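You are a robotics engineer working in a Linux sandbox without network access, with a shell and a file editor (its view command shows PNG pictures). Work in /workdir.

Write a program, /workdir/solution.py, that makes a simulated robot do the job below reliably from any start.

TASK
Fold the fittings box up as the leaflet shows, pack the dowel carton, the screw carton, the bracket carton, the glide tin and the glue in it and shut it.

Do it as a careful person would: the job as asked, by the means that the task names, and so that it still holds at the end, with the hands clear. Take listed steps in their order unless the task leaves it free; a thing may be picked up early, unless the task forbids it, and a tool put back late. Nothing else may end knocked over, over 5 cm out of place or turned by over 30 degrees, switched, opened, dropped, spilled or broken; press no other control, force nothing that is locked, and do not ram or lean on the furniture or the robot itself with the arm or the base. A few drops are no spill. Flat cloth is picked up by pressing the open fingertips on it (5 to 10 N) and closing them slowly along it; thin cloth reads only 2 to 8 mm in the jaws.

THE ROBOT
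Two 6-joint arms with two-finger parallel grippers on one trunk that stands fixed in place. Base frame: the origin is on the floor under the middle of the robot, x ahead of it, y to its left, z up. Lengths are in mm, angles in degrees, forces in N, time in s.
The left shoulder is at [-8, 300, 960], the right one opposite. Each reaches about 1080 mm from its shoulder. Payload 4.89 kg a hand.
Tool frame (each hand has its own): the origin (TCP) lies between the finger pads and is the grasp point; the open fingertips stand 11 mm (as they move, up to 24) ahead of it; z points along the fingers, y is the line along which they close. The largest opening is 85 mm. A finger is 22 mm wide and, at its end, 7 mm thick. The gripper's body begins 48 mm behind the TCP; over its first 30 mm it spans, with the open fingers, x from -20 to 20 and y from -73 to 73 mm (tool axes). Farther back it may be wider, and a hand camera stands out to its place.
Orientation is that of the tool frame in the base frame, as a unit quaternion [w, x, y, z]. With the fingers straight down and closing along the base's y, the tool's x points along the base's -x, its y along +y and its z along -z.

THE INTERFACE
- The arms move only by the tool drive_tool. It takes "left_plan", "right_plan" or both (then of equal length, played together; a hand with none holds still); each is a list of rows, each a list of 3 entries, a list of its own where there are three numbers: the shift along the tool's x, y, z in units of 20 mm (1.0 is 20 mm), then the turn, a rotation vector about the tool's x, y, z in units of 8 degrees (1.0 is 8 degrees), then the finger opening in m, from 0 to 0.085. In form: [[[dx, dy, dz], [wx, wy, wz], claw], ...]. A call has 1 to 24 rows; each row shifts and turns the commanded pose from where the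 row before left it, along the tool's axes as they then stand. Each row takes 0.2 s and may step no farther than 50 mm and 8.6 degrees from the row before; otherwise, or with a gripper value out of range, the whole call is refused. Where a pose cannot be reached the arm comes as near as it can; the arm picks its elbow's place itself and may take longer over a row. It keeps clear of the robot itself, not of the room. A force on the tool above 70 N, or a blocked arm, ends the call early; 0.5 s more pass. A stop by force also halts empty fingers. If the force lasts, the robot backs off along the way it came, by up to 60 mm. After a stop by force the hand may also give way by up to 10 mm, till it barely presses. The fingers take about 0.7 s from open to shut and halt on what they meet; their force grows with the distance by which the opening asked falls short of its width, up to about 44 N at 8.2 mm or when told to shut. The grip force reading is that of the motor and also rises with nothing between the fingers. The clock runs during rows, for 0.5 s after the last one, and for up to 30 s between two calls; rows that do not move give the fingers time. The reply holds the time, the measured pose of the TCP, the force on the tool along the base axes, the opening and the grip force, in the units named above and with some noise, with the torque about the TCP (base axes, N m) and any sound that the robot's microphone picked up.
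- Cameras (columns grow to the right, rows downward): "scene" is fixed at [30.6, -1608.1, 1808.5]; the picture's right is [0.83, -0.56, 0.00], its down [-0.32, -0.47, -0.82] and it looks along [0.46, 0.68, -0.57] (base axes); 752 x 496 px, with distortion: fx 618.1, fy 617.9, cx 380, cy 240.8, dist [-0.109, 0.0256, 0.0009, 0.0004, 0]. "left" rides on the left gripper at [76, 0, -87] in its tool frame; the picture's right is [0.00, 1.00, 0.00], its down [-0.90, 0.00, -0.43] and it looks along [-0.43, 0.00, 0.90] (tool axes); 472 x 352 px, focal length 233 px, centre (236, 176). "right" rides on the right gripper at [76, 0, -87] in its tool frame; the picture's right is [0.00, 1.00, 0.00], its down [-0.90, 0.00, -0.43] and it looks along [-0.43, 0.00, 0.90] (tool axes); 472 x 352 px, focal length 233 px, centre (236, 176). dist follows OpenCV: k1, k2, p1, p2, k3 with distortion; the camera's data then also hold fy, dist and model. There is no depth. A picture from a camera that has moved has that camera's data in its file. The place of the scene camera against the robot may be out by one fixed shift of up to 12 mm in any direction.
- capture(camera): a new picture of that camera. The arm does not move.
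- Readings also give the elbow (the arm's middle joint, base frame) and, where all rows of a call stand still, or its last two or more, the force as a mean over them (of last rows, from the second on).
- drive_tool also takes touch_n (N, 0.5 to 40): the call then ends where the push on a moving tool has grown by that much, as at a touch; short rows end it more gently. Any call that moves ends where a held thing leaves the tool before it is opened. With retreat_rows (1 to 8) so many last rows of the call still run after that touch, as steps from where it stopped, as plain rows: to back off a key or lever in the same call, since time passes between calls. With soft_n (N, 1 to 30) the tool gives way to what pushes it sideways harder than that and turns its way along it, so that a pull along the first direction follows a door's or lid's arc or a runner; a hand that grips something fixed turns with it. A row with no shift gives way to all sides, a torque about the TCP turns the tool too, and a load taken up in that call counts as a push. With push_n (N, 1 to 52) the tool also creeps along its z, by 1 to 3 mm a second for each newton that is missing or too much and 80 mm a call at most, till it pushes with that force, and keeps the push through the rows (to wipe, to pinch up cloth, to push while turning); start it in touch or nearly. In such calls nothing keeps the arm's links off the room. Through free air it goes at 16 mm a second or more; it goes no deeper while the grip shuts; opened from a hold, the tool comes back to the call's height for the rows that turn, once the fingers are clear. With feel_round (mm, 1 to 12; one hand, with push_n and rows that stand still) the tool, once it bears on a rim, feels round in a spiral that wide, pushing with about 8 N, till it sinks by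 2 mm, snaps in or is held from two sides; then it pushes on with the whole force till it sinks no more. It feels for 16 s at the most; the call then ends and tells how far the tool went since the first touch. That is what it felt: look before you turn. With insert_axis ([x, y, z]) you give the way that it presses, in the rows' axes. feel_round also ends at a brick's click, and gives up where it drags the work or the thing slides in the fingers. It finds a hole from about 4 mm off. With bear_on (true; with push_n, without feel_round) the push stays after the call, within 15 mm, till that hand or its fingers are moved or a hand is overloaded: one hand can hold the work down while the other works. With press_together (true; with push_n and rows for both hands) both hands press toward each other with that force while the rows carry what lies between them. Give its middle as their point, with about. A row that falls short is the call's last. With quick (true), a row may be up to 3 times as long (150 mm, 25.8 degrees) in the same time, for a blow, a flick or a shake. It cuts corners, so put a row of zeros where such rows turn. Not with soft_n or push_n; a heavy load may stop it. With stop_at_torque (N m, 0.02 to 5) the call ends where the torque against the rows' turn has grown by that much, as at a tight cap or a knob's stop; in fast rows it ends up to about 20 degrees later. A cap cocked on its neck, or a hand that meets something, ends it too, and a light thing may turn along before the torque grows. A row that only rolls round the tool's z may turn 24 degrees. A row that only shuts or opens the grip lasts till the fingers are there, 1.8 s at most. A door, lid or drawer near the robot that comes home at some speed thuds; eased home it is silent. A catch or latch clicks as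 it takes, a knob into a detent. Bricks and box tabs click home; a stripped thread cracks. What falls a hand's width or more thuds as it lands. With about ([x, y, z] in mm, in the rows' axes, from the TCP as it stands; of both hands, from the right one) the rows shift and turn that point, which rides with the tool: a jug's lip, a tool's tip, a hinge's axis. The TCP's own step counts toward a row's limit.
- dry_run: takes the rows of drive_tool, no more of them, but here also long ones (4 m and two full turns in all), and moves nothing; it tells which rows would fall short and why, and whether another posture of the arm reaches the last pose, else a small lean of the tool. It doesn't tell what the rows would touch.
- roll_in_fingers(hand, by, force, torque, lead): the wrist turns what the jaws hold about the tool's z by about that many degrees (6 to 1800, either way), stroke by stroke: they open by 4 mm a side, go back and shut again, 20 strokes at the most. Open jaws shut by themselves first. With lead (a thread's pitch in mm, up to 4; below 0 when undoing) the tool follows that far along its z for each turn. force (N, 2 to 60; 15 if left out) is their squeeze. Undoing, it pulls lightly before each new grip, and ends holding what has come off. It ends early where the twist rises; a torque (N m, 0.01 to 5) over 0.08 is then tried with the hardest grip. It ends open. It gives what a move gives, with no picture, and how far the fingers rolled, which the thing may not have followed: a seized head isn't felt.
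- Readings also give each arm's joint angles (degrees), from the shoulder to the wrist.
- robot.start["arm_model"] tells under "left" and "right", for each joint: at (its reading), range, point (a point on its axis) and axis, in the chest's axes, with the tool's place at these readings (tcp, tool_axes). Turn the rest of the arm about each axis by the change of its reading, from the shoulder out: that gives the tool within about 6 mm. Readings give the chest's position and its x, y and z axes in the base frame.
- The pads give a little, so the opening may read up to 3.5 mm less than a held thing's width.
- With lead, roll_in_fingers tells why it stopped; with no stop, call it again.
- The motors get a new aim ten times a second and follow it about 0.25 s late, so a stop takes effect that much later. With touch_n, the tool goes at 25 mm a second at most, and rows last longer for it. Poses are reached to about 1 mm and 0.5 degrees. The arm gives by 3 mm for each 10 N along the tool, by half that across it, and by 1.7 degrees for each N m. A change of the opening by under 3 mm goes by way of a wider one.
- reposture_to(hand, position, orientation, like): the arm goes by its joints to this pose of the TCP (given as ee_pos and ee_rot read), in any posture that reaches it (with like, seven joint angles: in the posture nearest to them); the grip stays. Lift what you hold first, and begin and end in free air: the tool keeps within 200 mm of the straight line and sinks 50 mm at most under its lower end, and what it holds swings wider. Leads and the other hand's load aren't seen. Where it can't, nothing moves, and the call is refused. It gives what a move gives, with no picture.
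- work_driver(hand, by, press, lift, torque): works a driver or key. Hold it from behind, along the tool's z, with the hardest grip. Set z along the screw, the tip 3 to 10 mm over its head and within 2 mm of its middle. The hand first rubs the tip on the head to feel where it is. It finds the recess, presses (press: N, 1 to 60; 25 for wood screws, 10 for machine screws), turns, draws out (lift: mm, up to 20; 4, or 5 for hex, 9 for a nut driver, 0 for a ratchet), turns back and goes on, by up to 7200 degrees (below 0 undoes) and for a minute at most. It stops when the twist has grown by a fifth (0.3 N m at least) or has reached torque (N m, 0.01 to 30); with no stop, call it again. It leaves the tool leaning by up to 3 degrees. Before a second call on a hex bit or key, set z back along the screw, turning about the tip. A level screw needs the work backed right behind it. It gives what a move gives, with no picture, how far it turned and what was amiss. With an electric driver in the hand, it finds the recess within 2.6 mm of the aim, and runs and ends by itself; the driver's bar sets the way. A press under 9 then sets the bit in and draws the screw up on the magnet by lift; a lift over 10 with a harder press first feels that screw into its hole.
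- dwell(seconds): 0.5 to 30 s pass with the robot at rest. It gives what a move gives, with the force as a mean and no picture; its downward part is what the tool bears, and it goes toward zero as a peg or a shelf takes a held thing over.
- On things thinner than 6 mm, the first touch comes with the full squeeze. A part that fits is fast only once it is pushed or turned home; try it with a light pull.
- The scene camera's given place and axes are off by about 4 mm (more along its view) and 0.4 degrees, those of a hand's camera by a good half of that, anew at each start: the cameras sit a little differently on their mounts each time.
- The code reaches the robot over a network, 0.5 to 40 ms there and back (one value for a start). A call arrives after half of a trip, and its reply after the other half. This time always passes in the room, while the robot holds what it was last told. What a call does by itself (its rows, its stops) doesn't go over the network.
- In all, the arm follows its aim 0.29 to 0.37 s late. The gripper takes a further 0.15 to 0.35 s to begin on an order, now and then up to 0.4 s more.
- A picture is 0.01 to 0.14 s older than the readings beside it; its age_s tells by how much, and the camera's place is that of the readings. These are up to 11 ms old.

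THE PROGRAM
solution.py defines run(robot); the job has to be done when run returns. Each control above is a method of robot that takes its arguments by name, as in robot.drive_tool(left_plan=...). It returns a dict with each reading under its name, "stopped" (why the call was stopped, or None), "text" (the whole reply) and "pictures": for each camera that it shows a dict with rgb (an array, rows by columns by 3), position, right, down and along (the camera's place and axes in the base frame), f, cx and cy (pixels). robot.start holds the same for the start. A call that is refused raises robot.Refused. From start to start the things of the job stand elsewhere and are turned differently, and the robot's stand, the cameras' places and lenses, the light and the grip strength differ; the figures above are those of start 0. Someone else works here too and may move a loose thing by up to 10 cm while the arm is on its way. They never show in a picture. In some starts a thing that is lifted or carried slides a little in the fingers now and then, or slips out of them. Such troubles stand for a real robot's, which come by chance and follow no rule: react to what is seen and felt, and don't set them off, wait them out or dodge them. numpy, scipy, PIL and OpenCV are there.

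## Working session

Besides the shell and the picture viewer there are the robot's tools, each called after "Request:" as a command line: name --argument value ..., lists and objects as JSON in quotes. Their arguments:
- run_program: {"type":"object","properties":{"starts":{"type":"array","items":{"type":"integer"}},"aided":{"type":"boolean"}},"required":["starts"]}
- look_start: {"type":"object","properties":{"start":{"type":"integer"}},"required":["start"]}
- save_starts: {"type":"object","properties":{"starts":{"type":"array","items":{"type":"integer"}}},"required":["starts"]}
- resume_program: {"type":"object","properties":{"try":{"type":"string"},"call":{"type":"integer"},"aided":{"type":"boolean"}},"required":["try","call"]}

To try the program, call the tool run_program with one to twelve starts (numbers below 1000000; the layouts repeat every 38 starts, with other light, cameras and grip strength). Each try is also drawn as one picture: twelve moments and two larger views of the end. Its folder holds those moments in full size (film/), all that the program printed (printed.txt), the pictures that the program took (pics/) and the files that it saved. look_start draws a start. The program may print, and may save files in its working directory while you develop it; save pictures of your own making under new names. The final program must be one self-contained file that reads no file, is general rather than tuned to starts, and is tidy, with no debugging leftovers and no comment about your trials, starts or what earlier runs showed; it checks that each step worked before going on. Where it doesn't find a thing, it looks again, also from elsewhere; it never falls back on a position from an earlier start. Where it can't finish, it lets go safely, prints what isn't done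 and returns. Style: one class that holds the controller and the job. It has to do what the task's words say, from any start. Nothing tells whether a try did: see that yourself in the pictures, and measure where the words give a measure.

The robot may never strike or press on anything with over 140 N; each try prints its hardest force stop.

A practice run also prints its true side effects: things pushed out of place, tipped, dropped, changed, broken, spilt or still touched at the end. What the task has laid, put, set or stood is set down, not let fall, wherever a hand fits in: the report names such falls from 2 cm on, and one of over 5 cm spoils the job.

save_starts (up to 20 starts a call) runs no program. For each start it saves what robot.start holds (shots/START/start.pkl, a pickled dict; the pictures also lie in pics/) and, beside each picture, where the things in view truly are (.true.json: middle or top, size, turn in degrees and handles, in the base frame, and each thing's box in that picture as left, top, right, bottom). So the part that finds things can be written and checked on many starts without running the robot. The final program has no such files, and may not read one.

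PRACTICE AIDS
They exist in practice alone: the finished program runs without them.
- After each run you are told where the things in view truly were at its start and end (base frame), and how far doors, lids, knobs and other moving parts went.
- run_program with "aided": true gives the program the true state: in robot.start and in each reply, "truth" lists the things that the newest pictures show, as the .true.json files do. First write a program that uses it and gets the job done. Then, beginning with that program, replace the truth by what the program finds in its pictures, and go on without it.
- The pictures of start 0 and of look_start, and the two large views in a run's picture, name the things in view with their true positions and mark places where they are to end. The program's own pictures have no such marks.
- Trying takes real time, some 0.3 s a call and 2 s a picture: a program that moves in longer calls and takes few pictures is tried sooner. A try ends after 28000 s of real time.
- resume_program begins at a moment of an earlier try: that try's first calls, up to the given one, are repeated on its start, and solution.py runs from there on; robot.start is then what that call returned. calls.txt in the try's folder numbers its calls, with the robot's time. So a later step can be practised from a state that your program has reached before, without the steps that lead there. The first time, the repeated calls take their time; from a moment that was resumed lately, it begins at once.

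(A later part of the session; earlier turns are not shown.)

```bash
cd /workdir; cat src/p0_head.py src/p1_motion.py; cat mk.sh; cat src/devtail.py 2>/dev/null || cat devtail.py
```

```text
"""Fold the fittings box, pack the five fittings into it and shut it.

Lengths are in mm and angles in degrees. Box axes: the origin lies on the table under the
middle of the floor panel, X runs along the hinge of the lid, Y toward the lid, Z up.
"""
import re

import cv2
import numpy as np
from scipy.optimize import least_squares
from scipy.spatial.transform import Rotation

HANDS = ('left', 'right')
EX, EY, UP = np.eye(3)
TABLE = 740.0
CARD = 3.0
ARM_FOOT = {'left': np.array([60.0, 420.0]), 'right': np.array([60.0, -420.0])}
FINGERS_DOWN = np.diag([-1.0, 1.0, -1.0])

# Colours as (log red/green, log blue/green), measured from the colour of the blue table top.
COLOURS = {'table': (0.0, 0.0), 'card': (0.38, -0.45), 'white': (0.21, -0.2),
           'blue': (-0.2, 0.24), 'green': (-0.2, -0.45), 'red': (1.1, -0.27),
           'orange': (0.95, -0.8), 'yellow': (0.42, -1.4)}

# Colour, size and place in the box (long side along X), in the order of packing.
ITEMS = {'bracket carton': ('red', (50, 44, 28), (58, 42)),
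         'dowel carton': ('green', (66, 44, 26), (47, -36)),
         'glide tin': ('yellow', (43, 43, 22), (2, 42)),
         'screw carton': ('blue', (58, 40, 24), (-57, 42)),
         'glue': ('orange', (55, 34, 20), (-42, -36))}
NOZZLE = 25

# The map of the table: its corner, the side of a cell and the number of cells along x and y.
MAP_CORNER, CELL, MAP_SHAPE = np.array([400.0, -1400.0]), 5.0, (170, 350)
MAP_CELLS = np.dstack([*(MAP_CORNER[:, None, None] + np.indices(MAP_SHAPE) * CELL),
                       np.full(MAP_SHAPE, TABLE)])

# How the flat blank slides: its centre of friction and the radius over which that is spread.
BLANK_MIDDLE, BLANK_SPREAD = 70j, 165.0
BLANK_RIM = np.array([s * x + 1j * y for s in (1, -1) for x, y in (
    (96, -198), (139, -147), (150, -126), (151, -60), (151, 0), (151, 60), (150, 126), (139, 147),
    (139, 194), (139, 243), (139, 292), (80, 357), (27, 357))])


def mirrored(half):
    return half + [(-x, y) for x, y in half[::-1]]


def box_panels():
    """For each panel: its parent, a point on its crease, the crease's axis, its outline."""
    panels = {
        'floor': (None, (0, 0), (1, 0), mirrored([(101.5, -91.5), (101.5, 91.5)])),
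        'front wall': ('floor', (0, -91.5), (-1, 0), mirrored([(101.5, -141.5), (101.5, -91.5)])),
        'wall top': ('front wall', (0, -141.5), (-1, 0), mirrored([(98.5, -148.3), (98.5, -141.5)])),
        'inner wall': ('wall top', (0, -148.3), (-1, 0), mirrored([(96, -196.5), (98.5, -148.3)])),
        'back wall': ('floor', (0, 91.5), (1, 0), mirrored([(101.5, 91.5), (101.5, 141.5)])),
        'lid': ('back wall', (0, 141.5), (1, 0), mirrored([(97.5, 141.5), (97.5, 314.5)])),
        'flap': ('lid', (0, 314.5), (1, 0), mirrored([(92, 314.5), (80, 356.5)]))}
    ear = [(103.8, 88.2), (149, 88.2), (149, 126), (139, 146.7), (103.8, 146.7)]
    wing = [(97.2, 148.5), (109, 152.5), (123, 165), (139, 193.5), (139, 292), (97.2, 307)]
    for s in (1, -1):
        panels['side', s] = ('floor', (101.5 * s, 0), (0, -s), [
            (101.5 * s, -88.2), (151.4 * s, -88.2), (151.4 * s, 88.2), (101.5 * s, 88.2)])
        panels['front ear', s] = (('side', s), (0, -88.2), (-1, 0), [(s * x, -y) for x, y in ear])
        panels['back ear', s] = (('side', s), (0, 88.2), (1, 0), [(s * x, y) for x, y in ear])
        panels['wing', s] = ('lid', (97.2 * s, 0), (0, -s), [(s * x, y) for x, y in wing])
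        panels['tab', s] = ('inner wall', (0, -196.5), (-1, 0), [
            (38 * s, -196.5), (73 * s, -196.5), (72 * s, -199.7), (39 * s, -199.7)])
    return panels


PANELS = box_panels()


def sin(angle):
    return np.sin(np.radians(angle))


def cos(angle):
    return np.cos(np.radians(angle))


def wrap(angle, period=360):
    return (angle + period / 2) % period - period / 2


def unit(v):
    return np.asarray(v, float) / np.linalg.norm(v)


def bearing(v):
    return np.degrees(np.arctan2(v[1], v[0]))


def level(angle):
    return np.array([cos(angle), sin(angle), 0.0])


def spin(vector):
    """The matrix of a rotation vector in degrees."""
    return cv2.Rodrigues(np.radians(np.asarray(vector, float)))[0]


def frame(z, y):
    """Tool axes with this z, and with y as near to the given one as it can be."""
    z = unit(z)
    y = unit(np.asarray(y, float) - z * (z @ y))
    return np.column_stack([np.cross(y, z), y, z])


def lean(toward, angle, x):
    """Tool axes that point down and by an angle toward a side, with x near the given one."""
    z = np.asarray(toward, float) * sin(angle) - UP * cos(angle)
    return frame(z, np.cross(z, x))


def split_turn(axes):
    """Tool axes as a lean (a level rotation vector) and a heading, in one vector."""
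    side = np.cross(-UP, axes[:, 2])
    size = np.linalg.norm(side)
    swing = side / max(size, 1e-12) * np.degrees(np.arctan2(size, -axes[2, 2]))
    return np.array([swing[0], swing[1], bearing(-spin(-swing) @ axes[:, 0])])


def join_turn(turn):
    return spin([turn[0], turn[1], 0]) @ spin(UP * turn[2]) @ FINGERS_DOWN


def other_hand(hand):
    return HANDS[hand == 'left']


def tip_length(opening):
    """How far the fingertips stand ahead of the TCP."""
    return np.sqrt(57.5 ** 2 - (opening / 2 - 5.7) ** 2) - 33


def spare_reach(hand, position, pointing):
    """How much farther out the arm could hold a tool that points this way."""
    out = position[:2] - ARM_FOOT[hand]
    return (913 + 250 * pointing[:2] @ unit(out) - 130 * (1 + pointing[2])
            - (position[2] - TABLE) ** 2 / 1830 - np.linalg.norm(out))


def within_reach(hand, position, axes):
    """A position in free air, drawn toward the arm if it is too far off."""
    if position[2] < TABLE + 90:
        return position
    inward = unit(np.r_[ARM_FOOT[hand] - position[:2], 0])
    return position + inward * max(0, 6 - spare_reach(hand, position, axes[:, 2]))


def pitched(heading, pitch):
    """Tool axes with the camera behind, seen along a heading, and the fingers leaning ahead."""
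    return lean(level(heading), pitch, -level(heading))


def placed(points, pose):
    """Points of a thing at pose (x, y, yaw) on the table, in the base frame."""
    return np.asarray(points, float) @ spin(UP * pose[2]).T + [pose[0], pose[1], TABLE]


def panel_frames(angles):
    """The turn and shift of every panel from where it lies in the flat blank."""
    frames = {None: (np.eye(3), np.zeros(3))}
    for name, (parent, point, axis, _) in PANELS.items():
        turn, shift = frames[parent]
        own, point = spin(np.r_[axis, 0] * angles.get(name, 0)), np.r_[point, CARD / 2]
        frames[name] = turn @ own, shift + turn @ (point - own @ point)
    return frames


def on_lid(point, wall, lid):
    turn, shift = panel_frames({'back wall': wall, 'lid': lid})['lid']
    return turn @ point + shift


def prism(outline, height):
    return np.array([(x, y, z) for z in (0, height) for x, y in outline], float)


def along_outline(outline, spacing):
    """Points along the edges of an outline, and the direction of the edge at each."""
    points, ways = [], []
    for a, b in zip(np.array(outline, float), np.roll(outline, -1, 0)):
        count = int(round(np.linalg.norm(b - a) / spacing))
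        points += [a + (b - a) * (k + 0.5) / count for k in range(count)]
        ways += [unit(b - a)] * count
    return np.array(points), np.array(ways)


def sample(image, pixels):
    """Values of an image between its pixels; zero outside it."""
    pixels = np.asarray(pixels, np.float32)
    grid = pixels.reshape(len(pixels), -1, 2)
    return cv2.remap(image, grid, None, cv2.INTER_LINEAR).reshape(pixels.shape[:-1])


def paint(image, pixels):
    """Fill the convex hull of some points."""
    points = np.clip(pixels * 16, -3e5, 3e5).round().astype(np.int32)
    cv2.fillConvexPoly(image, cv2.convexHull(points), 1, shift=4)


def distance_from(cells):
    return CELL * np.minimum(cv2.distanceTransform((~cells).astype(np.uint8), cv2.DIST_L2, 5), 200)


def project(view, points):
    seen = (np.asarray(points, float) - view['eye']) @ view['axes']
    return seen[..., :2] / np.maximum(seen[..., 2:], 5) * view['f'] + view['centre']


def backproject(view, pixels, height):
    """The points at a height over the table that pixels show."""
    rays = (pixels - view['centre']) / view['f'] @ view['axes'].T[:2] + view['axes'][:, 2]
    return view['eye'] + rays * (TABLE + height - view['eye'][2]) / np.minimum(rays[..., 2:], -1e-3)


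def longest_run(flags):
    """The first and last index of the longest unbroken row of true flags."""
    steps = np.flatnonzero(np.diff(np.r_[0, flags, 0])).reshape(-1, 2)
    return max(steps, key=np.ptp, default=np.array([0, 1])) - (0, 1)


def climb(score, start, steps, rounds=4):
    """A local maximum of score, found with steps that are halved in each round."""
    best, top, steps = np.array(start, float), score(start), np.diag(np.array(steps, float))
    for _ in range(rounds):
        gained = True
        while gained:
            gained = False
            for step in np.vstack([steps, -steps]):
                value = score(best + step)
                if value > top:
                    best, top, gained = best + step, value, True
        steps /= 2
    return best, top


def edge_pushes():
    """Ways to push the flat blank with two fingertips, as complex numbers in box axes.

    Each has the point between the fingers, the way into the edge, the opening, the centre
    about which the blank then turns, and the turn in radians for each millimetre.
    """
    edges = [(356.5j, -1j, 85, (-48, -24, 0, 24, 48), (-14, -7, 0, 7, 14)),
             (52 + 356.5j, -1j, 40, (0,), (-14, -7))]
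    for s in (1, -1):
        edges += [(151.4 * s, -s, 85, (-56, 0, 56), (-14, 0, 14)),
                  (139 * s + 243j, -s, 64, (0,), (-14, 0, 14))]
    pushes = []
    for middle, inward, opening, offsets, slants in edges:
        for offset in offsets:
            for slant in slants:
                force = inward * np.exp(1j * np.radians(slant))
                arm = middle + 1j * inward * offset - BLANK_MIDDLE
                rate = (np.conj(arm) * force).imag / BLANK_SPREAD ** 2 + 1e-7
                pushes.append((middle + 0.55j * inward * offset, inward, opening,
                               BLANK_MIDDLE + 1j * force / rate, rate))
    return pushes


def pushed(pose, centre, turn):
    """The pose of the blank after it has turned about a centre given in its own axes."""
    shift = np.exp(1j * np.radians(pose[..., 2])) * centre * (1 - np.exp(1j * turn))
    return pose + np.stack(np.broadcast_arrays(shift.real, shift.imag, np.degrees(turn)), -1)


def flat_points(pose, points):
    """Where complex points of the blank lie, for any number of poses."""
    points = pose[..., :1] + 1j * pose[..., 1:2] + np.exp(1j * np.radians(pose[..., 2:])) * points
    return np.stack([points.real, points.imag], -1)


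class Trouble(Exception):
    """A step did not work."""


class Slipped(Trouble):
    """A carried item has left the fingers."""


class BoxPacker:
    """The controller of both arms, what the cameras tell, and the job."""

    def __init__(self, robot):
        self.robot = robot
        self.reading = dict(robot.start)
        self.aim = {hand: self.pose(hand) for hand in HANDS}
        self.claw = {hand: min(85.0, self.width(hand)) for hand in HANDS}
        self.table_colour = None
        self.mount_error = np.zeros(6)
        self.box = None
        self.angles = {}
        self.items = {}
        self.holding = None
        self.edge = self.leaflet_gap = self.table_gap = None

    # ---------------------------------------------------------------- readings and axes

    def pose(self, hand):
        w, x, y, z = self.reading[hand + '_ee_rot']
        return (np.array(self.reading[hand + '_ee_pos'], float),
                Rotation.from_quat([x, y, z, w]).as_matrix())

    def width(self, hand):
        return self.reading[hand + '_grip_width']

    def force(self, hand):
        return np.array(self.reading[hand + '_wrist_force'])

    def box_axes(self):
        return spin(UP * self.box[2])

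    def in_box(self, point):
        return (point - np.r_[self.box[:2], TABLE]) @ self.box_axes()

    def fingertip(self, hand):
        """The point between the fingertips, in box axes."""
        position, axes = self.pose(hand)
        return self.in_box(position + axes[:, 2] * tip_length(self.width(hand)))

    def at(self, point, axes, opening=0):
        """The target that puts the fingertips at a point; point and tool axes in box axes."""
        axes = self.box_axes() @ axes
        return placed(point, self.box) - axes[:, 2] * tip_length(opening), axes, opening

    # ---------------------------------------------------------------- moving

    def fill_in(self, ways, step, turn):
        """Cut the hands' ways into rows of poses. The wrist never rolls through its back."""
        traces = {hand: [] for hand in ways}
        last = {hand: (*self.aim[hand], self.claw[hand]) for hand in ways}
        for targets in zip(*ways.values()):
            legs, count = {}, 1
            for hand, target in zip(ways, targets):
                target = [old if new is None else new for new, old in zip((*target, None, None, None), last[hand])]
                begin, end = (np.r_[pose[0], split_turn(pose[1])] for pose in (last[hand], target))
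                count = max(count, np.linalg.norm(end[:3] - begin[:3]) / step,
                            np.linalg.norm(end[3:] - begin[3:]) / turn)
                legs[hand], last[hand] = (begin, end), target
            for hand, (begin, end) in legs.items():
                for row in np.linspace(begin, end, int(np.ceil(count - 1e-6)) + 1)[1:]:
                    axes = join_turn(row[3:])
                    traces[hand].append((row[:3], axes, last[hand][2]))
        return traces

    def drive(self, ways, step=44, turn=8, **options):
        """Lead hands through targets (position, axes, opening). True if a touch ended it."""
        while any(ways.values()):
            traces, plans = self.fill_in(ways, step, turn), {}
            for hand, trace in traces.items():
                plans[hand + '_plan'] = []
                for position, axes, opening in trace[:24]:
                    old_position, old_axes = self.aim[hand]
                    twist = np.degrees(Rotation.from_matrix(old_axes.T @ axes).as_rotvec())
                    plans[hand + '_plan'].append([((position - old_position) @ old_axes / 20).tolist(),
                                                  (twist / 8).tolist(), float(opening) / 1000])
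                    self.aim[hand], self.claw[hand] = (position, axes), opening
            self.reading = self.robot.drive_tool(**plans, **options)
            stopped, done = self.reading['stopped'] or '', 24
            short = 'out of reach' in self.reading['text']
            if stopped or short:
                self.aim.update({hand: self.pose(hand) for hand in ways})
            if 'held thing left' in stopped:
                self.check_hold()
                done = int(re.search(r'row (\d+)', stopped).group(1)) - 1
            elif 'as much as was asked' in stopped:
                return True
            elif stopped or short:
                raise Trouble(stopped.split(';')[0] or 'a pose was out of reach')
            ways = {hand: trace[done:] for hand, trace in traces.items()}
        return False

    def check_hold(self):
        """Make sure that a carried item is still between the fingers."""
        if self.holding is not None:
            self.wait(1)
            if abs(self.width('right') - self.holding) > 6:
                self.holding = None
                raise Slipped('it slipped out of the fingers')

    def move(self, hand, way, **options):
        return self.drive({hand: way}, **options)

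    def shift(self, hand, by, **options):
        return self.move(hand, [(self.aim[hand][0] + by,)], **options)

    def grip(self, hand, opening):
        self.move(hand, [(None, None, opening)] * 3)

    def trace(self, hand, points, axes, opening=0, **options):
        """Lead the fingertips through points, in box axes."""
        return self.move(hand, [self.at(point, axes, opening) for point in points], **options)

    def settle(self, hand, target):
        """Go to a target and take out the arm's small error there."""
        self.move(hand, [target] * 4)
        if np.linalg.norm(self.pose(hand)[0] - target[0]) > 0.7:
            self.aim[hand] = self.pose(hand)
            self.move(hand, [target] * 3)

    def travel(self, hand, target, height=135):
        """Rise to a height over the table, go across, round the other hand, and come down."""
        start, goal = (np.r_[p[:2], max(p[2], TABLE + height)] for p in (self.aim[hand][0], target[0]))
        way = [(start,), (goal, *target[1:]), (), target]
        other = self.aim[other_hand(hand)][0][:2]
        gaps = np.linalg.norm(np.linspace(start, goal, 20)[:, :2] - other, axis=1)
        if gaps.min() < min(170, gaps[0] - 10, gaps[-1] - 10):
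            way.insert(1, (np.r_[other + (0, 175 * np.sign(ARM_FOOT[hand][1])), goal[2]],))
        self.move(hand, [(within_reach(hand, position, axes), axes, opening)
                         for position, axes, opening in self.fill_in({hand: way}, 42, 8)[hand]])

    def rest(self, hand, height=135):
        """Take a hand out of the other one's way."""
        position = (570, 230, 1030) if hand == 'left' else (620, -620, 1030)
        self.travel(hand, (np.array(position, float), FINGERS_DOWN), height)

    def wait(self, seconds):
        self.reading = self.robot.dwell(seconds=seconds)

    def hold_down(self, hand, x, y, slant, force):
        """Pin the card to the table with shut fingers that lean away from their own arm."""
        toward = EY if hand == 'left' else -EY
        axes = lean(toward, slant, -toward)
        self.travel(hand, self.at((x, y, 60), axes))
        self.settle(hand, self.at((x, y, 9 + 11 * sin(slant)), axes))
        if not self.shift(hand, -12 * UP, touch_n=3):
            raise Trouble('the card was not under the fingers')
        self.bear_down(hand, force)

    def bear_down(self, hand, force):
        """Keep pressing straight down, with no sideways push left that would drag the card."""
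        options = dict(push_n=force, bear_on=True, insert_axis=(-UP @ self.aim[hand][1]).tolist())
        self.move(hand, [()] * 5, **options)
        sideways = self.force(hand) * (1, 1, 0)
        if np.linalg.norm(sideways) > 4:
            self.move(hand, [(self.aim[hand][0] + sideways / 3.2,)] * 4, **options)

    def lift_off(self, hand):
        self.shift(hand, 110 * UP)
        self.aim[hand] = self.pose(hand)

    def skim(self, hand, target):
        """Bring fingertips from a target 5 mm over the table down to brush it."""
        self.settle(hand, target)
        touched = self.shift(hand, -6.5 * UP, touch_n=2)
        sunk = target[0][2] - self.pose(hand)[0][2]
        if touched and sunk < 2.7:
            raise Trouble('the fingers came down on the card instead of beside it')
        self.shift(hand, UP * (-0.7 if touched else sunk - 5.7))
#!/bin/bash
# mk.sh clean | mk.sh [last stage] [resume state]
cd /workdir; cat src/p[0-9]_*.py > solution.py
if [ "$1" != clean ]; then cat devtail.py >> solution.py; echo "LAST=${1:-99}; RESUME='$(ls /workdir/runs/$2 2>/dev/null | head -1)'" >> solution.py; fi
python3 -m py_compile solution.py && (python3 -m pyflakes solution.py 2>/dev/null; wc -l solution.py)


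# ======== development harness (not part of the final program) ========
import pickle, sys, traceback, os, glob
np.set_printoptions(precision=1, suppress=True, linewidth=250)
SH={'right side':'Rs','left side':'Ls','right front ear':'Rfe','left front ear':'Lfe','right back ear':'Rbe','left back ear':'Lbe','front wall':'fw','wall top':'wt','inner wall':'iw','back wall':'bw','lid':'lid','lid flap':'flap','right lid wing':'Rw','left lid wing':'Lw'}
LOW={'drive','move','shift','grip','trace','travel','settle','wait','call','wrapped','<lambda>','<listcomp>','run','look','<genexpr>'}
class Spy:
    def __init__(s,robot):
        s.robot=robot; s.start=robot.start; s.Refused=robot.Refused; s.n=0; s.b=None; s.f=open('log.txt','w'); s.truth={}; s.pics=[]
    def say(s,*a): print(*a,file=s.f,flush=True)
    def __getattr__(s,name):
        def call(**kw):
            r=getattr(s.robot,name)(**kw); s.n+=1; b=s.b
            who=[f.name for f in traceback.extract_stack() if f.filename.endswith('solution.py') and f.name not in LOW][-2:]
            T={t['name']:t for t in r.get('truth',[])}; s.truth.update(T)
            if name=='capture':
                c=kw['camera']; s.pics.append(dict(n=s.n,who=who,camera=c,pic=r['pictures'][c],claw=b.claw.get(c),truth=T,box=b.box,maps=(b.edge,b.table_gap,b.leaflet_gap),angles=dict(b.angles),err=b.mount_error.copy(),tc=b.table_colour))
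                s.say(s.n,'LOOK',c,*who); return r
            old=b.reading; b.reading=r; x=''
            for h in HANDS:
                if h+'_plan' in kw or name=='dwell':
                    if b.box is None: x+=f" {h[0].upper()} tcp{b.pose(h)[0]}"
                    else: x+=f" {h[0].upper()}{b.fingertip(h)} F{b.force(h)@b.box_axes()} w{b.width(h):.1f}"
            b.reading=old
            a=' '.join(f"{v}{T['fittings box '+k]['now']:.0f}" for k,v in SH.items() if 'fittings box '+k in T and abs(T['fittings box '+k]['now'])>1.5)
            t=T.get('fittings box'); st=(r['stopped'] or '')
            st='TOUCH' if 'as much as was asked' in st else st[:70]
            ex=[l.strip()[:150] for l in r['text'].split('\n') if 'heard' in l or 'out of reach' in l]
            s.say(s.n,f"{r['time']:.0f}s",'/'.join(who),x,'|',t and '%.0f %.0f %.0f'%(*t['centre'][:2],t['yaw']%360) or '',a,st,*ex)
            return r
        return call
def run(robot):
    spy=Spy(robot); b=BoxPacker(spy); spy.b=b; first=0
    steps=b.steps()
    if robot.start['time']>1:
        st=pickle.load(open(RESUME,'rb')); first=st.pop('stage'); spy.n=st.pop('n'); b.__dict__.update(st)
        b.mount_error,b.table_colour=[x['right'] if isinstance(x,dict) else x for x in (b.mount_error,b.table_colour)]
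        b.wait(.5); b.aim={h:b.pose(h) for h in HANDS}
    def hook(name,fmt):
        f=getattr(b,name)
        def wrapped(*a,**k):
            r=f(*a,**k); spy.say('   =',name,fmt(r,*a)); return r
        setattr(b,name,wrapped)
    def boxerr():
        t=spy.truth.get('fittings box')
        return f"{b.box}"+(f" err{np.r_[b.box[:2]-t['centre'][:2],wrap(b.box[2]-t['yaw'])]}" if t else '')
    def itemerr(r,v,n):
        if not r: return n+' none'
        t=spy.truth.get(n); m=r['pose'][:2]+level(r['pose'][2])[:2]*12.5*(n=='glue')
        return f"{n} {r['pose']} {r['size']} m{r['match']:.2f}"+(f" err{np.r_[m-t['centre'][:2],wrap(r['pose'][2]-t['yaw'],180)]}" if t else '')
    hook('locate',lambda r,*a:f'{r} '+boxerr()); hook('fit_box',lambda r,*a:f'n={r[2]} '+' '.join(f'{k}:{v:.0f}' for k,v in r[1].items() if abs(v-a[2][k])>2.5))
    hook('measure_angle',lambda r,v,n,*a:f'{n} {r}'); hook('find_item',itemerr)
    hook('plan_pushes',lambda r,*a:[(np.round(p[0]),p[2],round(1/p[4]),L) for p,L in r]); hook('parking_spots',lambda r:np.array(r).tolist())
    hook('map_table',lambda r,*a:b.edge)
    def stage(i,label,f):
        def go():
            pickle.dump({**{k:v for k,v in b.__dict__.items() if k not in('robot','reading','aim') and not callable(v)},'stage':i,'n':spy.n},open(f'state{i}.pkl','wb'))
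            spy.say('=====',i,label,'call',spy.n); print(f"[{i}:{spy.n}@{b.reading['time']:.0f}s]",end=' ')
            if i>LAST: raise SystemExit
            f()
            if i==3: spy.say('   mount',b.mount_error,boxerr())
        return label,go
    b.steps=lambda:[stage(i,*s) for i,s in enumerate(steps)][first:]
    try: b.run()
    except SystemExit: pass
    except Exception: traceback.print_exc(file=sys.stdout)
    finally: pickle.dump(spy.pics,open('pics.pkl','wb'))
```

```bash
cd /workdir; cat src/p2_vision.py; cat ed.py lg.sh
```

```text
    # ---------------------------------------------------------------- pictures

    def look(self):
        """A view from the camera on the right hand."""
        picture = self.robot.capture(camera='right')['pictures']['right']
        return self.read_picture(picture, self.claw['right'])

    def read_picture(self, picture, opening):
        """A view: the camera's geometry and, pixel by pixel, which colour it shows."""
        rgb = cv2.GaussianBlur(picture['rgb'].astype(np.float32), (0, 0), 0.6) + 4
        log = np.log(rgb)
        chroma = log[..., ::2] - log[..., 1:2]
        row, column = np.indices(rgb.shape[:2])
        aside = np.abs(column - picture['cx']) - 1.85 * opening / 2
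        below = row - (196 + opening / 7)
        fingers = ((below >= 0) & (aside >= -12 - below / 8)
                   & (aside <= np.maximum(40 + below / 2, 2 * below - 2)))
        clear = (rgb.max(2) > 24) & (row < 335) & ~fingers
        table, light = self.colour_of_table(chroma[clear], log[..., 1][clear])
        chroma -= table
        distance = np.array([np.hypot(chroma[..., 0] - a, chroma[..., 1] - b)
                             for a, b in COLOURS.values()])
        nearest = distance.argmin(0)
        view = {name: ((nearest == k) & clear).astype(np.float32) for k, name in enumerate(COLOURS)}
        view['white'] *= log[..., 1] > light + 0.15
        view.update(clear=clear.astype(np.float32), pixels=np.dstack([column, row]),
                    flutes=cv2.morphologyEx(log[..., 0], cv2.MORPH_BLACKHAT, np.ones((5, 5))) * clear,
                    warmth=(rgb[..., 0] / np.exp(table[0]) - rgb[..., 2] / np.exp(table[1])),
                    f=picture['f'], centre=np.array([picture['cx'], picture['cy']]),
                    given=(np.array(picture['position'], float), np.column_stack(
                        [picture['right'], picture['down'], picture['along']])))
        view.update(self.mounted(view, self.mount_error))
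        return view

    def colour_of_table(self, chroma, light):
        """The colour and brightness of the table top, the bluest large surface in view."""
        if self.table_colour is None:
            counts, reds, blues = np.histogram2d(*chroma.T, bins=100, range=[(-1.5, 1.5)] * 2)
            counts = cv2.GaussianBlur(counts, (0, 0), 1)
            peaks = np.argwhere((counts == cv2.dilate(counts, np.ones((5, 5))))
                                & (counts > 0.06 * counts.max()))
            red, blue = max(peaks, key=lambda peak: peak[1] - peak[0])
            self.table_colour = np.array([reds[red], blues[blue]]) + 0.015
        colour = self.table_colour
        for _ in range(3):
            near = np.linalg.norm(chroma - colour, axis=1) < 0.08
            if near.sum() < 500:
                return colour, np.median(light) - 0.25
            colour = chroma[near].mean(0)
        return colour, np.median(light[near])

    @staticmethod
    def mounted(view, error):
        """The place and axes of a view's camera with a shift and a turn on its mount."""
        eye, axes = view['given']
        return {**view, 'eye': eye + axes @ error[:3], 'axes': axes @ spin(error[3:])}

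    # ---------------------------------------------------------------- the table

    def map_table(self, views):
        """Find the table's edges and how far each spot on it is from them and the leaflet."""
        blue, card, white = (sum(sample(view[colour], project(view, MAP_CELLS)) for view in views)
                             for colour in ('table', 'card', 'white'))
        blue = cv2.morphologyEx((blue > 0.5).astype(np.uint8), cv2.MORPH_OPEN, np.ones((5, 5)))
        rows = longest_run(blue.sum(1) > 25)
        columns = longest_run((blue | (card > 0.5))[rows[0]:rows[0] + 60].sum(0) > 30)
        if np.ptp(rows) < 60 or np.ptp(columns) < 180:
            raise Trouble('the table is not in view')
        self.edge = MAP_CORNER[0] + CELL * rows[0]
        top = np.zeros(MAP_SHAPE, np.uint8)
        top[rows[0]:-1, columns[0]:columns[-1] + 1] = 1
        white = ((white > 0.5) & (top > 0) & (blue == 0)
                 & (MAP_CELLS[..., 0] > self.edge + 300)).astype(np.uint8)
        white = cv2.morphologyEx(white, cv2.MORPH_CLOSE, np.ones((3, 3)))
        _, labels, sizes, _ = cv2.connectedComponentsWithStats(white)
        leaflet = (sizes[labels, cv2.CC_STAT_AREA] > 8000 / CELL ** 2) & (labels > 0)
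        leaflet = np.maximum.accumulate(leaflet, axis=0)
        self.leaflet_gap = distance_from(leaflet) - distance_from(~leaflet)
        self.table_gap = distance_from(top == 0)

    @staticmethod
    def read_map(grid, points):
        index = ((np.asarray(points)[..., :2] - MAP_CORNER) / CELL).round().astype(int)
        index = np.clip(index, 0, np.array(MAP_SHAPE) - 1)
        return grid[index[..., 0], index[..., 1]]

    # ---------------------------------------------------------------- the box

    @staticmethod
    def silhouette(view, pose, angles, zoom=1):
        frames = panel_frames(angles)
        image = np.zeros(np.array(view['card'].shape) * zoom, np.uint8)
        for name, panel in PANELS.items():
            turn, shift = frames[name]
            corners = placed(prism(panel[3], CARD) @ turn.T + shift, pose)
            if ((corners - view['eye']) @ view['axes'][:, 2]).min() > 5:
                paint(image, (project(view, corners) + 0.5) * zoom - 0.5)
        return image

    def overlap(self, views, pose, angles):
        """How many more card pixels than table pixels the box would cover."""
        for view in views:
            if 'votes' not in view:
                over_table = self.read_map(self.table_gap, backproject(view, view['pixels'], 0)) > 12
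                view['votes'] = (view['card'] - view['table']) * over_table
        return sum(float((view['votes'] * self.silhouette(view, pose, angles)).sum()) for view in views)

    def search_blank(self, views):
        """The pose of the flat blank, wherever it lies, to a few millimetres."""
        card, seen = (sum(sample(view[layer], project(view, MAP_CELLS)) for view in views)
                      for layer in ('card', 'clear'))
        likeness = (2 * card - seen) / np.maximum(seen, 1) * (self.leaflet_gap > 0)
        found = []
        for yaw in range(0, 360, 3):
            shape = np.zeros((161, 161), np.uint8)
            for panel in PANELS.values():
                paint(shape, placed(prism(panel[3], 0), (0, 0, yaw))[:, 1::-1] / CELL + 80)
            score = cv2.filter2D(likeness, -1, (shape / shape.sum()).astype(np.float32),
                                 borderType=cv2.BORDER_CONSTANT)
            index = np.unravel_index(score.argmax(), score.shape)
            found.append((score.max(), *MAP_CELLS[index][:2], yaw))
        score, *pose = max(found)
        return np.array(pose) if score > 0.6 else None

    def outline_matches(self, view, pose, angles, reach):
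        """Points of the box's outline, and where card gives way to table near each of them."""
        frames, zoom = panel_frames(angles), 3
        covered = self.silhouette(view, pose, angles, zoom).astype(np.float32)
        offsets = np.arange(-reach - 4, reach + 4.1, 0.5)
        matches = []
        for name, panel in PANELS.items():
            points, ways = along_outline(panel[3], 7)
            points = np.vstack([np.c_[points, np.full(len(points), z)] for z in (0, 0, CARD, CARD)])
            ways = np.vstack([np.c_[ways, np.zeros(len(ways))] * s for s in (1, -1, 1, -1)])
            turn, shift = frames[name]
            pixels, ahead = (project(view, placed(p @ turn.T + shift, pose))
                             for p in (points, points + ways))
            length = np.linalg.norm(ahead - pixels, axis=1, keepdims=True)
            normals = (ahead - pixels)[:, ::-1] * [1, -1] / np.maximum(length, 1e-9)
            keep = (sample(view['clear'], pixels) > 0.9) & (length[:, 0] > 0.15)
            for out in (0.7, 3):
                keep &= sample(covered, (pixels + out * normals + 0.5) * zoom - 0.5) < 0.5
            if not keep.any():
                continue
            points, pixels, normals = points[keep], pixels[keep], normals[keep]
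            line = pixels[:, None] + offsets[:, None] * normals[:, None]
            warmth = sample(view['warmth'], line)
            drop = (warmth[:, 6:-10] - warmth[:, 10:-6]) * (
                (sample(view['card'], line)[:, 2:-14] > 0.5)
                & (sample(view['table'], line)[:, 15:-1] > 0.5))
            at = (drop / (1 + (offsets[8:-8] / reach) ** 2)).argmax(1)
            rows = np.flatnonzero(drop[np.arange(len(at)), at] > 3)
            window = at[rows, None] + np.arange(2, 15)
            slope = np.maximum(-np.diff(warmth[rows[:, None], window]), 0) ** 2
            offset = (slope * (offsets[window[:, :-1]] + 0.25)).sum(1) / slope.sum(1)
            matches.append((name, points[rows], normals[rows],
                            pixels[rows] + offset[:, None] * normals[rows]))
        return matches

    def fit_box(self, views, pose, angles, reaches=(10, 5, 3), slack=3.0, calibrate=False):
        """Fit the box's pose and raised panels, and if asked the camera's mount, to the views.

        Gives the pose, the angles and how many outline points agree with them.
        """
        raised = [name for name, angle in angles.items() if angle]
        first = np.r_[pose, [angles[name] for name in raised], np.zeros(6 * calibrate)]
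        spread = np.r_[12, 12, 5, np.full(len(raised), slack), ([3] * 3 + [0.3] * 3) * calibrate]

        def unpack(values):
            mount = values[-6:] if calibrate else self.mount_error
            return (values[:3], dict(zip(raised, values[3:])),
                    [self.mounted(view, mount) for view in views], mount)

        def misses(values):
            place, bends, optics, _ = unpack(values)
            frames, errors = panel_frames(bends), [np.zeros(0)]
            for lens, found in zip(optics, matches):
                if found:
                    points = np.vstack([p @ frames[n][0].T + frames[n][1] for n, p, _, _ in found])
                    normals, targets = (np.vstack([match[k] for match in found]) for k in (2, 3))
                    errors.append(((project(lens, placed(points, place)) - targets) * normals).sum(1))
            return np.concatenate(errors)

        def costs(values):
            soft = reach / 4
            return np.r_[soft * np.arcsinh(misses(values) / soft), (values - first) / spread]

        values = first
        for reach in reaches:
            place, bends, optics, _ = unpack(values)
            matches = [self.outline_matches(lens, place, bends, reach) for lens in optics]
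            values = least_squares(costs, values, x_scale=spread, max_nfev=12, ftol=1e-4).x
        place, bends, _, self.mount_error = unpack(values)
        return place, bends, int((np.abs(misses(values)) < 1.2).sum())

    def locate(self, views, slack=3.0):
        """Bring the box's pose up to date, wherever near by it has got to."""
        def score(pose):
            return (self.overlap(views, pose, self.angles)
                    - 12 * np.linalg.norm((pose - self.box) * (1, 1, 3)))

        rough, _ = climb(score, self.box, (32, 32, 10), 3)
        pose, _, agreeing = self.fit_box(views, rough, self.angles, slack=slack)
        if agreeing < 20:
            return False
        self.box = pose
        return True

    def inspect(self, x, y, height=300, heading=0, slack=3.0):
        """Look down on a point of the box and locate it; again from another side if need be."""
        views = []
        for turn, more in ((heading, 0), (90 - heading, 40)):
            position = placed((x, y, height + more), self.box) - 10 * level(turn)
            self.travel('right', (position, pitched(turn, 0), 0), height + more)
            views.append(self.look())
            if self.locate(views, slack):
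                return views
        raise Trouble('the box is not to be seen')

    def calibrate(self):
        """Learn how the camera sits on its mount from views of the flat blank."""
        views = []
        for x, y, height, heading in ((-40, 80, 260, 0), (20, 40, 200, 90), (-60, -60, 130, 0), (20, 90, 200, -90)):
            self.travel('right', (placed((x, y, height), self.box), pitched(heading, 0), 0))
            views.append(self.look())
        self.locate(views)
        self.box, _, agreeing = self.fit_box(views, self.box, {}, calibrate=True)
        if agreeing < 200:
            raise Trouble('the blank is not to be seen')

    def measure_angle(self, views, name, least=0):
        """The angle of a crease as the views show it; the expected one where they can't tell."""
        expected = self.angles[name]
        angles = expected + np.arange(-int((expected - least) / 3), 8) * 3.0
        scores = [self.overlap(views, self.box, {**self.angles, name: angle})
                  + 25 * self.cut_edge(views, name, {**self.angles, name: angle})
                  - 0.4 * abs(angle - expected) for angle in angles]
        return angles[np.argmax(scores)]

    def cut_edge(self, views, name, angles):
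        """How clearly the dark flutes of the cut card show along a panel's raised edges."""
        turn, shift = panel_frames(angles)[name]
        points = along_outline(PANELS[name][3], 2)[0]
        points = np.c_[points, np.full(len(points), CARD / 2)] @ turn.T + shift
        points = placed(points[points[:, 2] > points[:, 2].max() - 11], self.box)
        return sum(np.minimum(sample(cv2.dilate(view['flutes'], np.ones((3, 3))), project(view, points)), 0.4).sum()
                   for view in views)

    # ---------------------------------------------------------------- the fittings

    @staticmethod
    def item_parts(name, size):
        """The convex parts of an item that lies with this length, width and height."""
        length, width, height = size
        if name == 'glide tin':
            disc = [(cos(a), sin(a)) for a in range(0, 360, 20)]
            if width == length:
                return [prism(np.array(disc) * length / 2, height)]
            return [np.array([(x * length / 2, y, (z + 1) * height / 2)
                              for x, z in disc for y in (-width / 2, width / 2)])]
        body = prism(mirrored([(length / 2, -width / 2), (length / 2, width / 2)]), height)
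        if name != 'glue':
            return [body]
        middle = UP * height / 2
        body = np.vstack([body - np.sign(body - middle) * 4 * (1 - axis) for axis in np.eye(3)])
        return [body, np.array([middle + (length / 2 + x, r * cos(a), r * sin(a))
                                for x, r in ((0, 7), (NOZZLE, 2)) for a in range(0, 360, 60)])]

    def fit_item(self, view, name, spot, floor):
        """The pose and size of an item near a spot that best explain the view, or None."""
        colour, (length, width, height), _ = ITEMS[name]
        around = project(view, placed(prism(mirrored([(70, -70), (70, 70)]), 45), (*spot[:2], 0)))
        low = np.clip(around.min(0), 0, np.array(view['card'].shape[::-1]) - 8).astype(int)
        high = np.maximum(around.max(0).astype(int), low + 8)
        layers = {layer: view[layer][low[1]:high[1], low[0]:high[0]] for layer in (*COLOURS, 'clear')}
        own, square = layers[colour], np.ones((5, 5))
        inside = cv2.morphologyEx(own + layers['white'] * (name != 'glide tin'), cv2.MORPH_CLOSE, square)
        outside = cv2.morphologyEx(layers['card'], cv2.MORPH_OPEN, square) + sum(
            layers[other] for other in COLOURS if other not in (colour, 'card', 'white'))
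        likeness = cv2.GaussianBlur(inside - outside * (1 - inside), (0, 0), 1.2)
        likeness, own, clear = (cv2.resize(layer, None, fx=2, fy=2)
                                for layer in (likeness, own, layers['clear']))

        def cover(pose):
            image = np.zeros(own.shape, np.uint8)
            for part in parts:
                paint(image, (project(view, placed(part + UP * floor, pose)) - low) * 2 + 0.5)
            return image

        def score(pose):
            return cv2.sumElems(likeness * cover(pose))[0]

        fits = []
        for size, trust in (((length, width, height), 1.0), ((length, height, width), 0.92)):
            parts = self.item_parts(name, size)
            turns = range(0, 360 if name == 'glue' else 180 if size[0] != size[1] else 1, 30)
            rough = max((climb(score, (*spot[:2], yaw), (6, 6, 10), 1) for yaw in turns),
                        key=lambda fit: fit[1])
            pose, top = climb(score, rough[0], (3, 3, 5))
            image = cover(pose)
            area = max(image.sum(), 1)
            whole = image[[0, -1]].sum() + image[:, [0, -1]].sum() == 0
            seen = whole and (clear * image).sum() > 0.85 * area and (own * image).sum() > 0.03 * area
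            fits.append((top * trust, seen, {'pose': pose, 'size': size, 'floor': floor, 'match': top / area}))
        _, seen, fit = max(fits, key=lambda fit: fit[0])
        return fit if seen and fit['match'] > 0.55 else None

    def spots(self, view, colours):
        """Where on the table the view shows patches of these colours, the largest first."""
        found = []
        for colour in colours:
            patches = cv2.morphologyEx(view[colour].astype(np.uint8), cv2.MORPH_CLOSE, np.ones((5, 5)))
            _, _, stats, middles = cv2.connectedComponentsWithStats(patches)
            for pixels, middle in zip(stats[1:, cv2.CC_STAT_AREA], middles[1:]):
                spot = backproject(view, middle, 18)
                area = pixels * ((spot - view['eye']) @ view['axes'][:, 2] / view['f']) ** 2
                if (pixels > 5 and 50 < area < 9000 and self.read_map(self.table_gap, spot) > 0
                        and self.read_map(self.leaflet_gap, spot) > -30):
                    found.append((area, spot))
        return [spot for _, spot in sorted(found, key=lambda entry: -entry[0])]

    def find_item(self, view, name):
        """The item, if this view shows it from near by, on the table or in the box."""
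        fits = [self.fit_item(view, name, spot, CARD * self.in_tray(spot))
                for spot in self.spots(view, [ITEMS[name][0]])[:3]
                if np.linalg.norm(spot - view['eye']) < 340]
        return max(filter(None, fits), key=lambda fit: fit['match'], default=None)

    def in_tray(self, point):
        return bool((np.abs(self.in_box(np.r_[point[:2], 0])[:2]) < (101, 91)).all())
def sub(f,a,b,n=1):
    f='/workdir/src/'+[x for x in __import__('os').listdir('/workdir/src') if x.startswith(f)][0]
    s=open(f).read(); assert s.count(a)>=1,(f,a); assert n==0 or s.count(a)==1,('many',a); open(f,'w').write(s.replace(a,b))
#!/bin/bash
# lg.sh RUN FROM_STAGE [TO_STAGE] [width]
awk -v a=$2 -v b=${3:-99} '/^=====/{s=$2} s>=a&&s<=b' /workdir/runs/$1*/log.txt | sed 's/  */ /g; s/\[ /[/g; s/ \]/]/g' | cut -c1-${4:-200}
```

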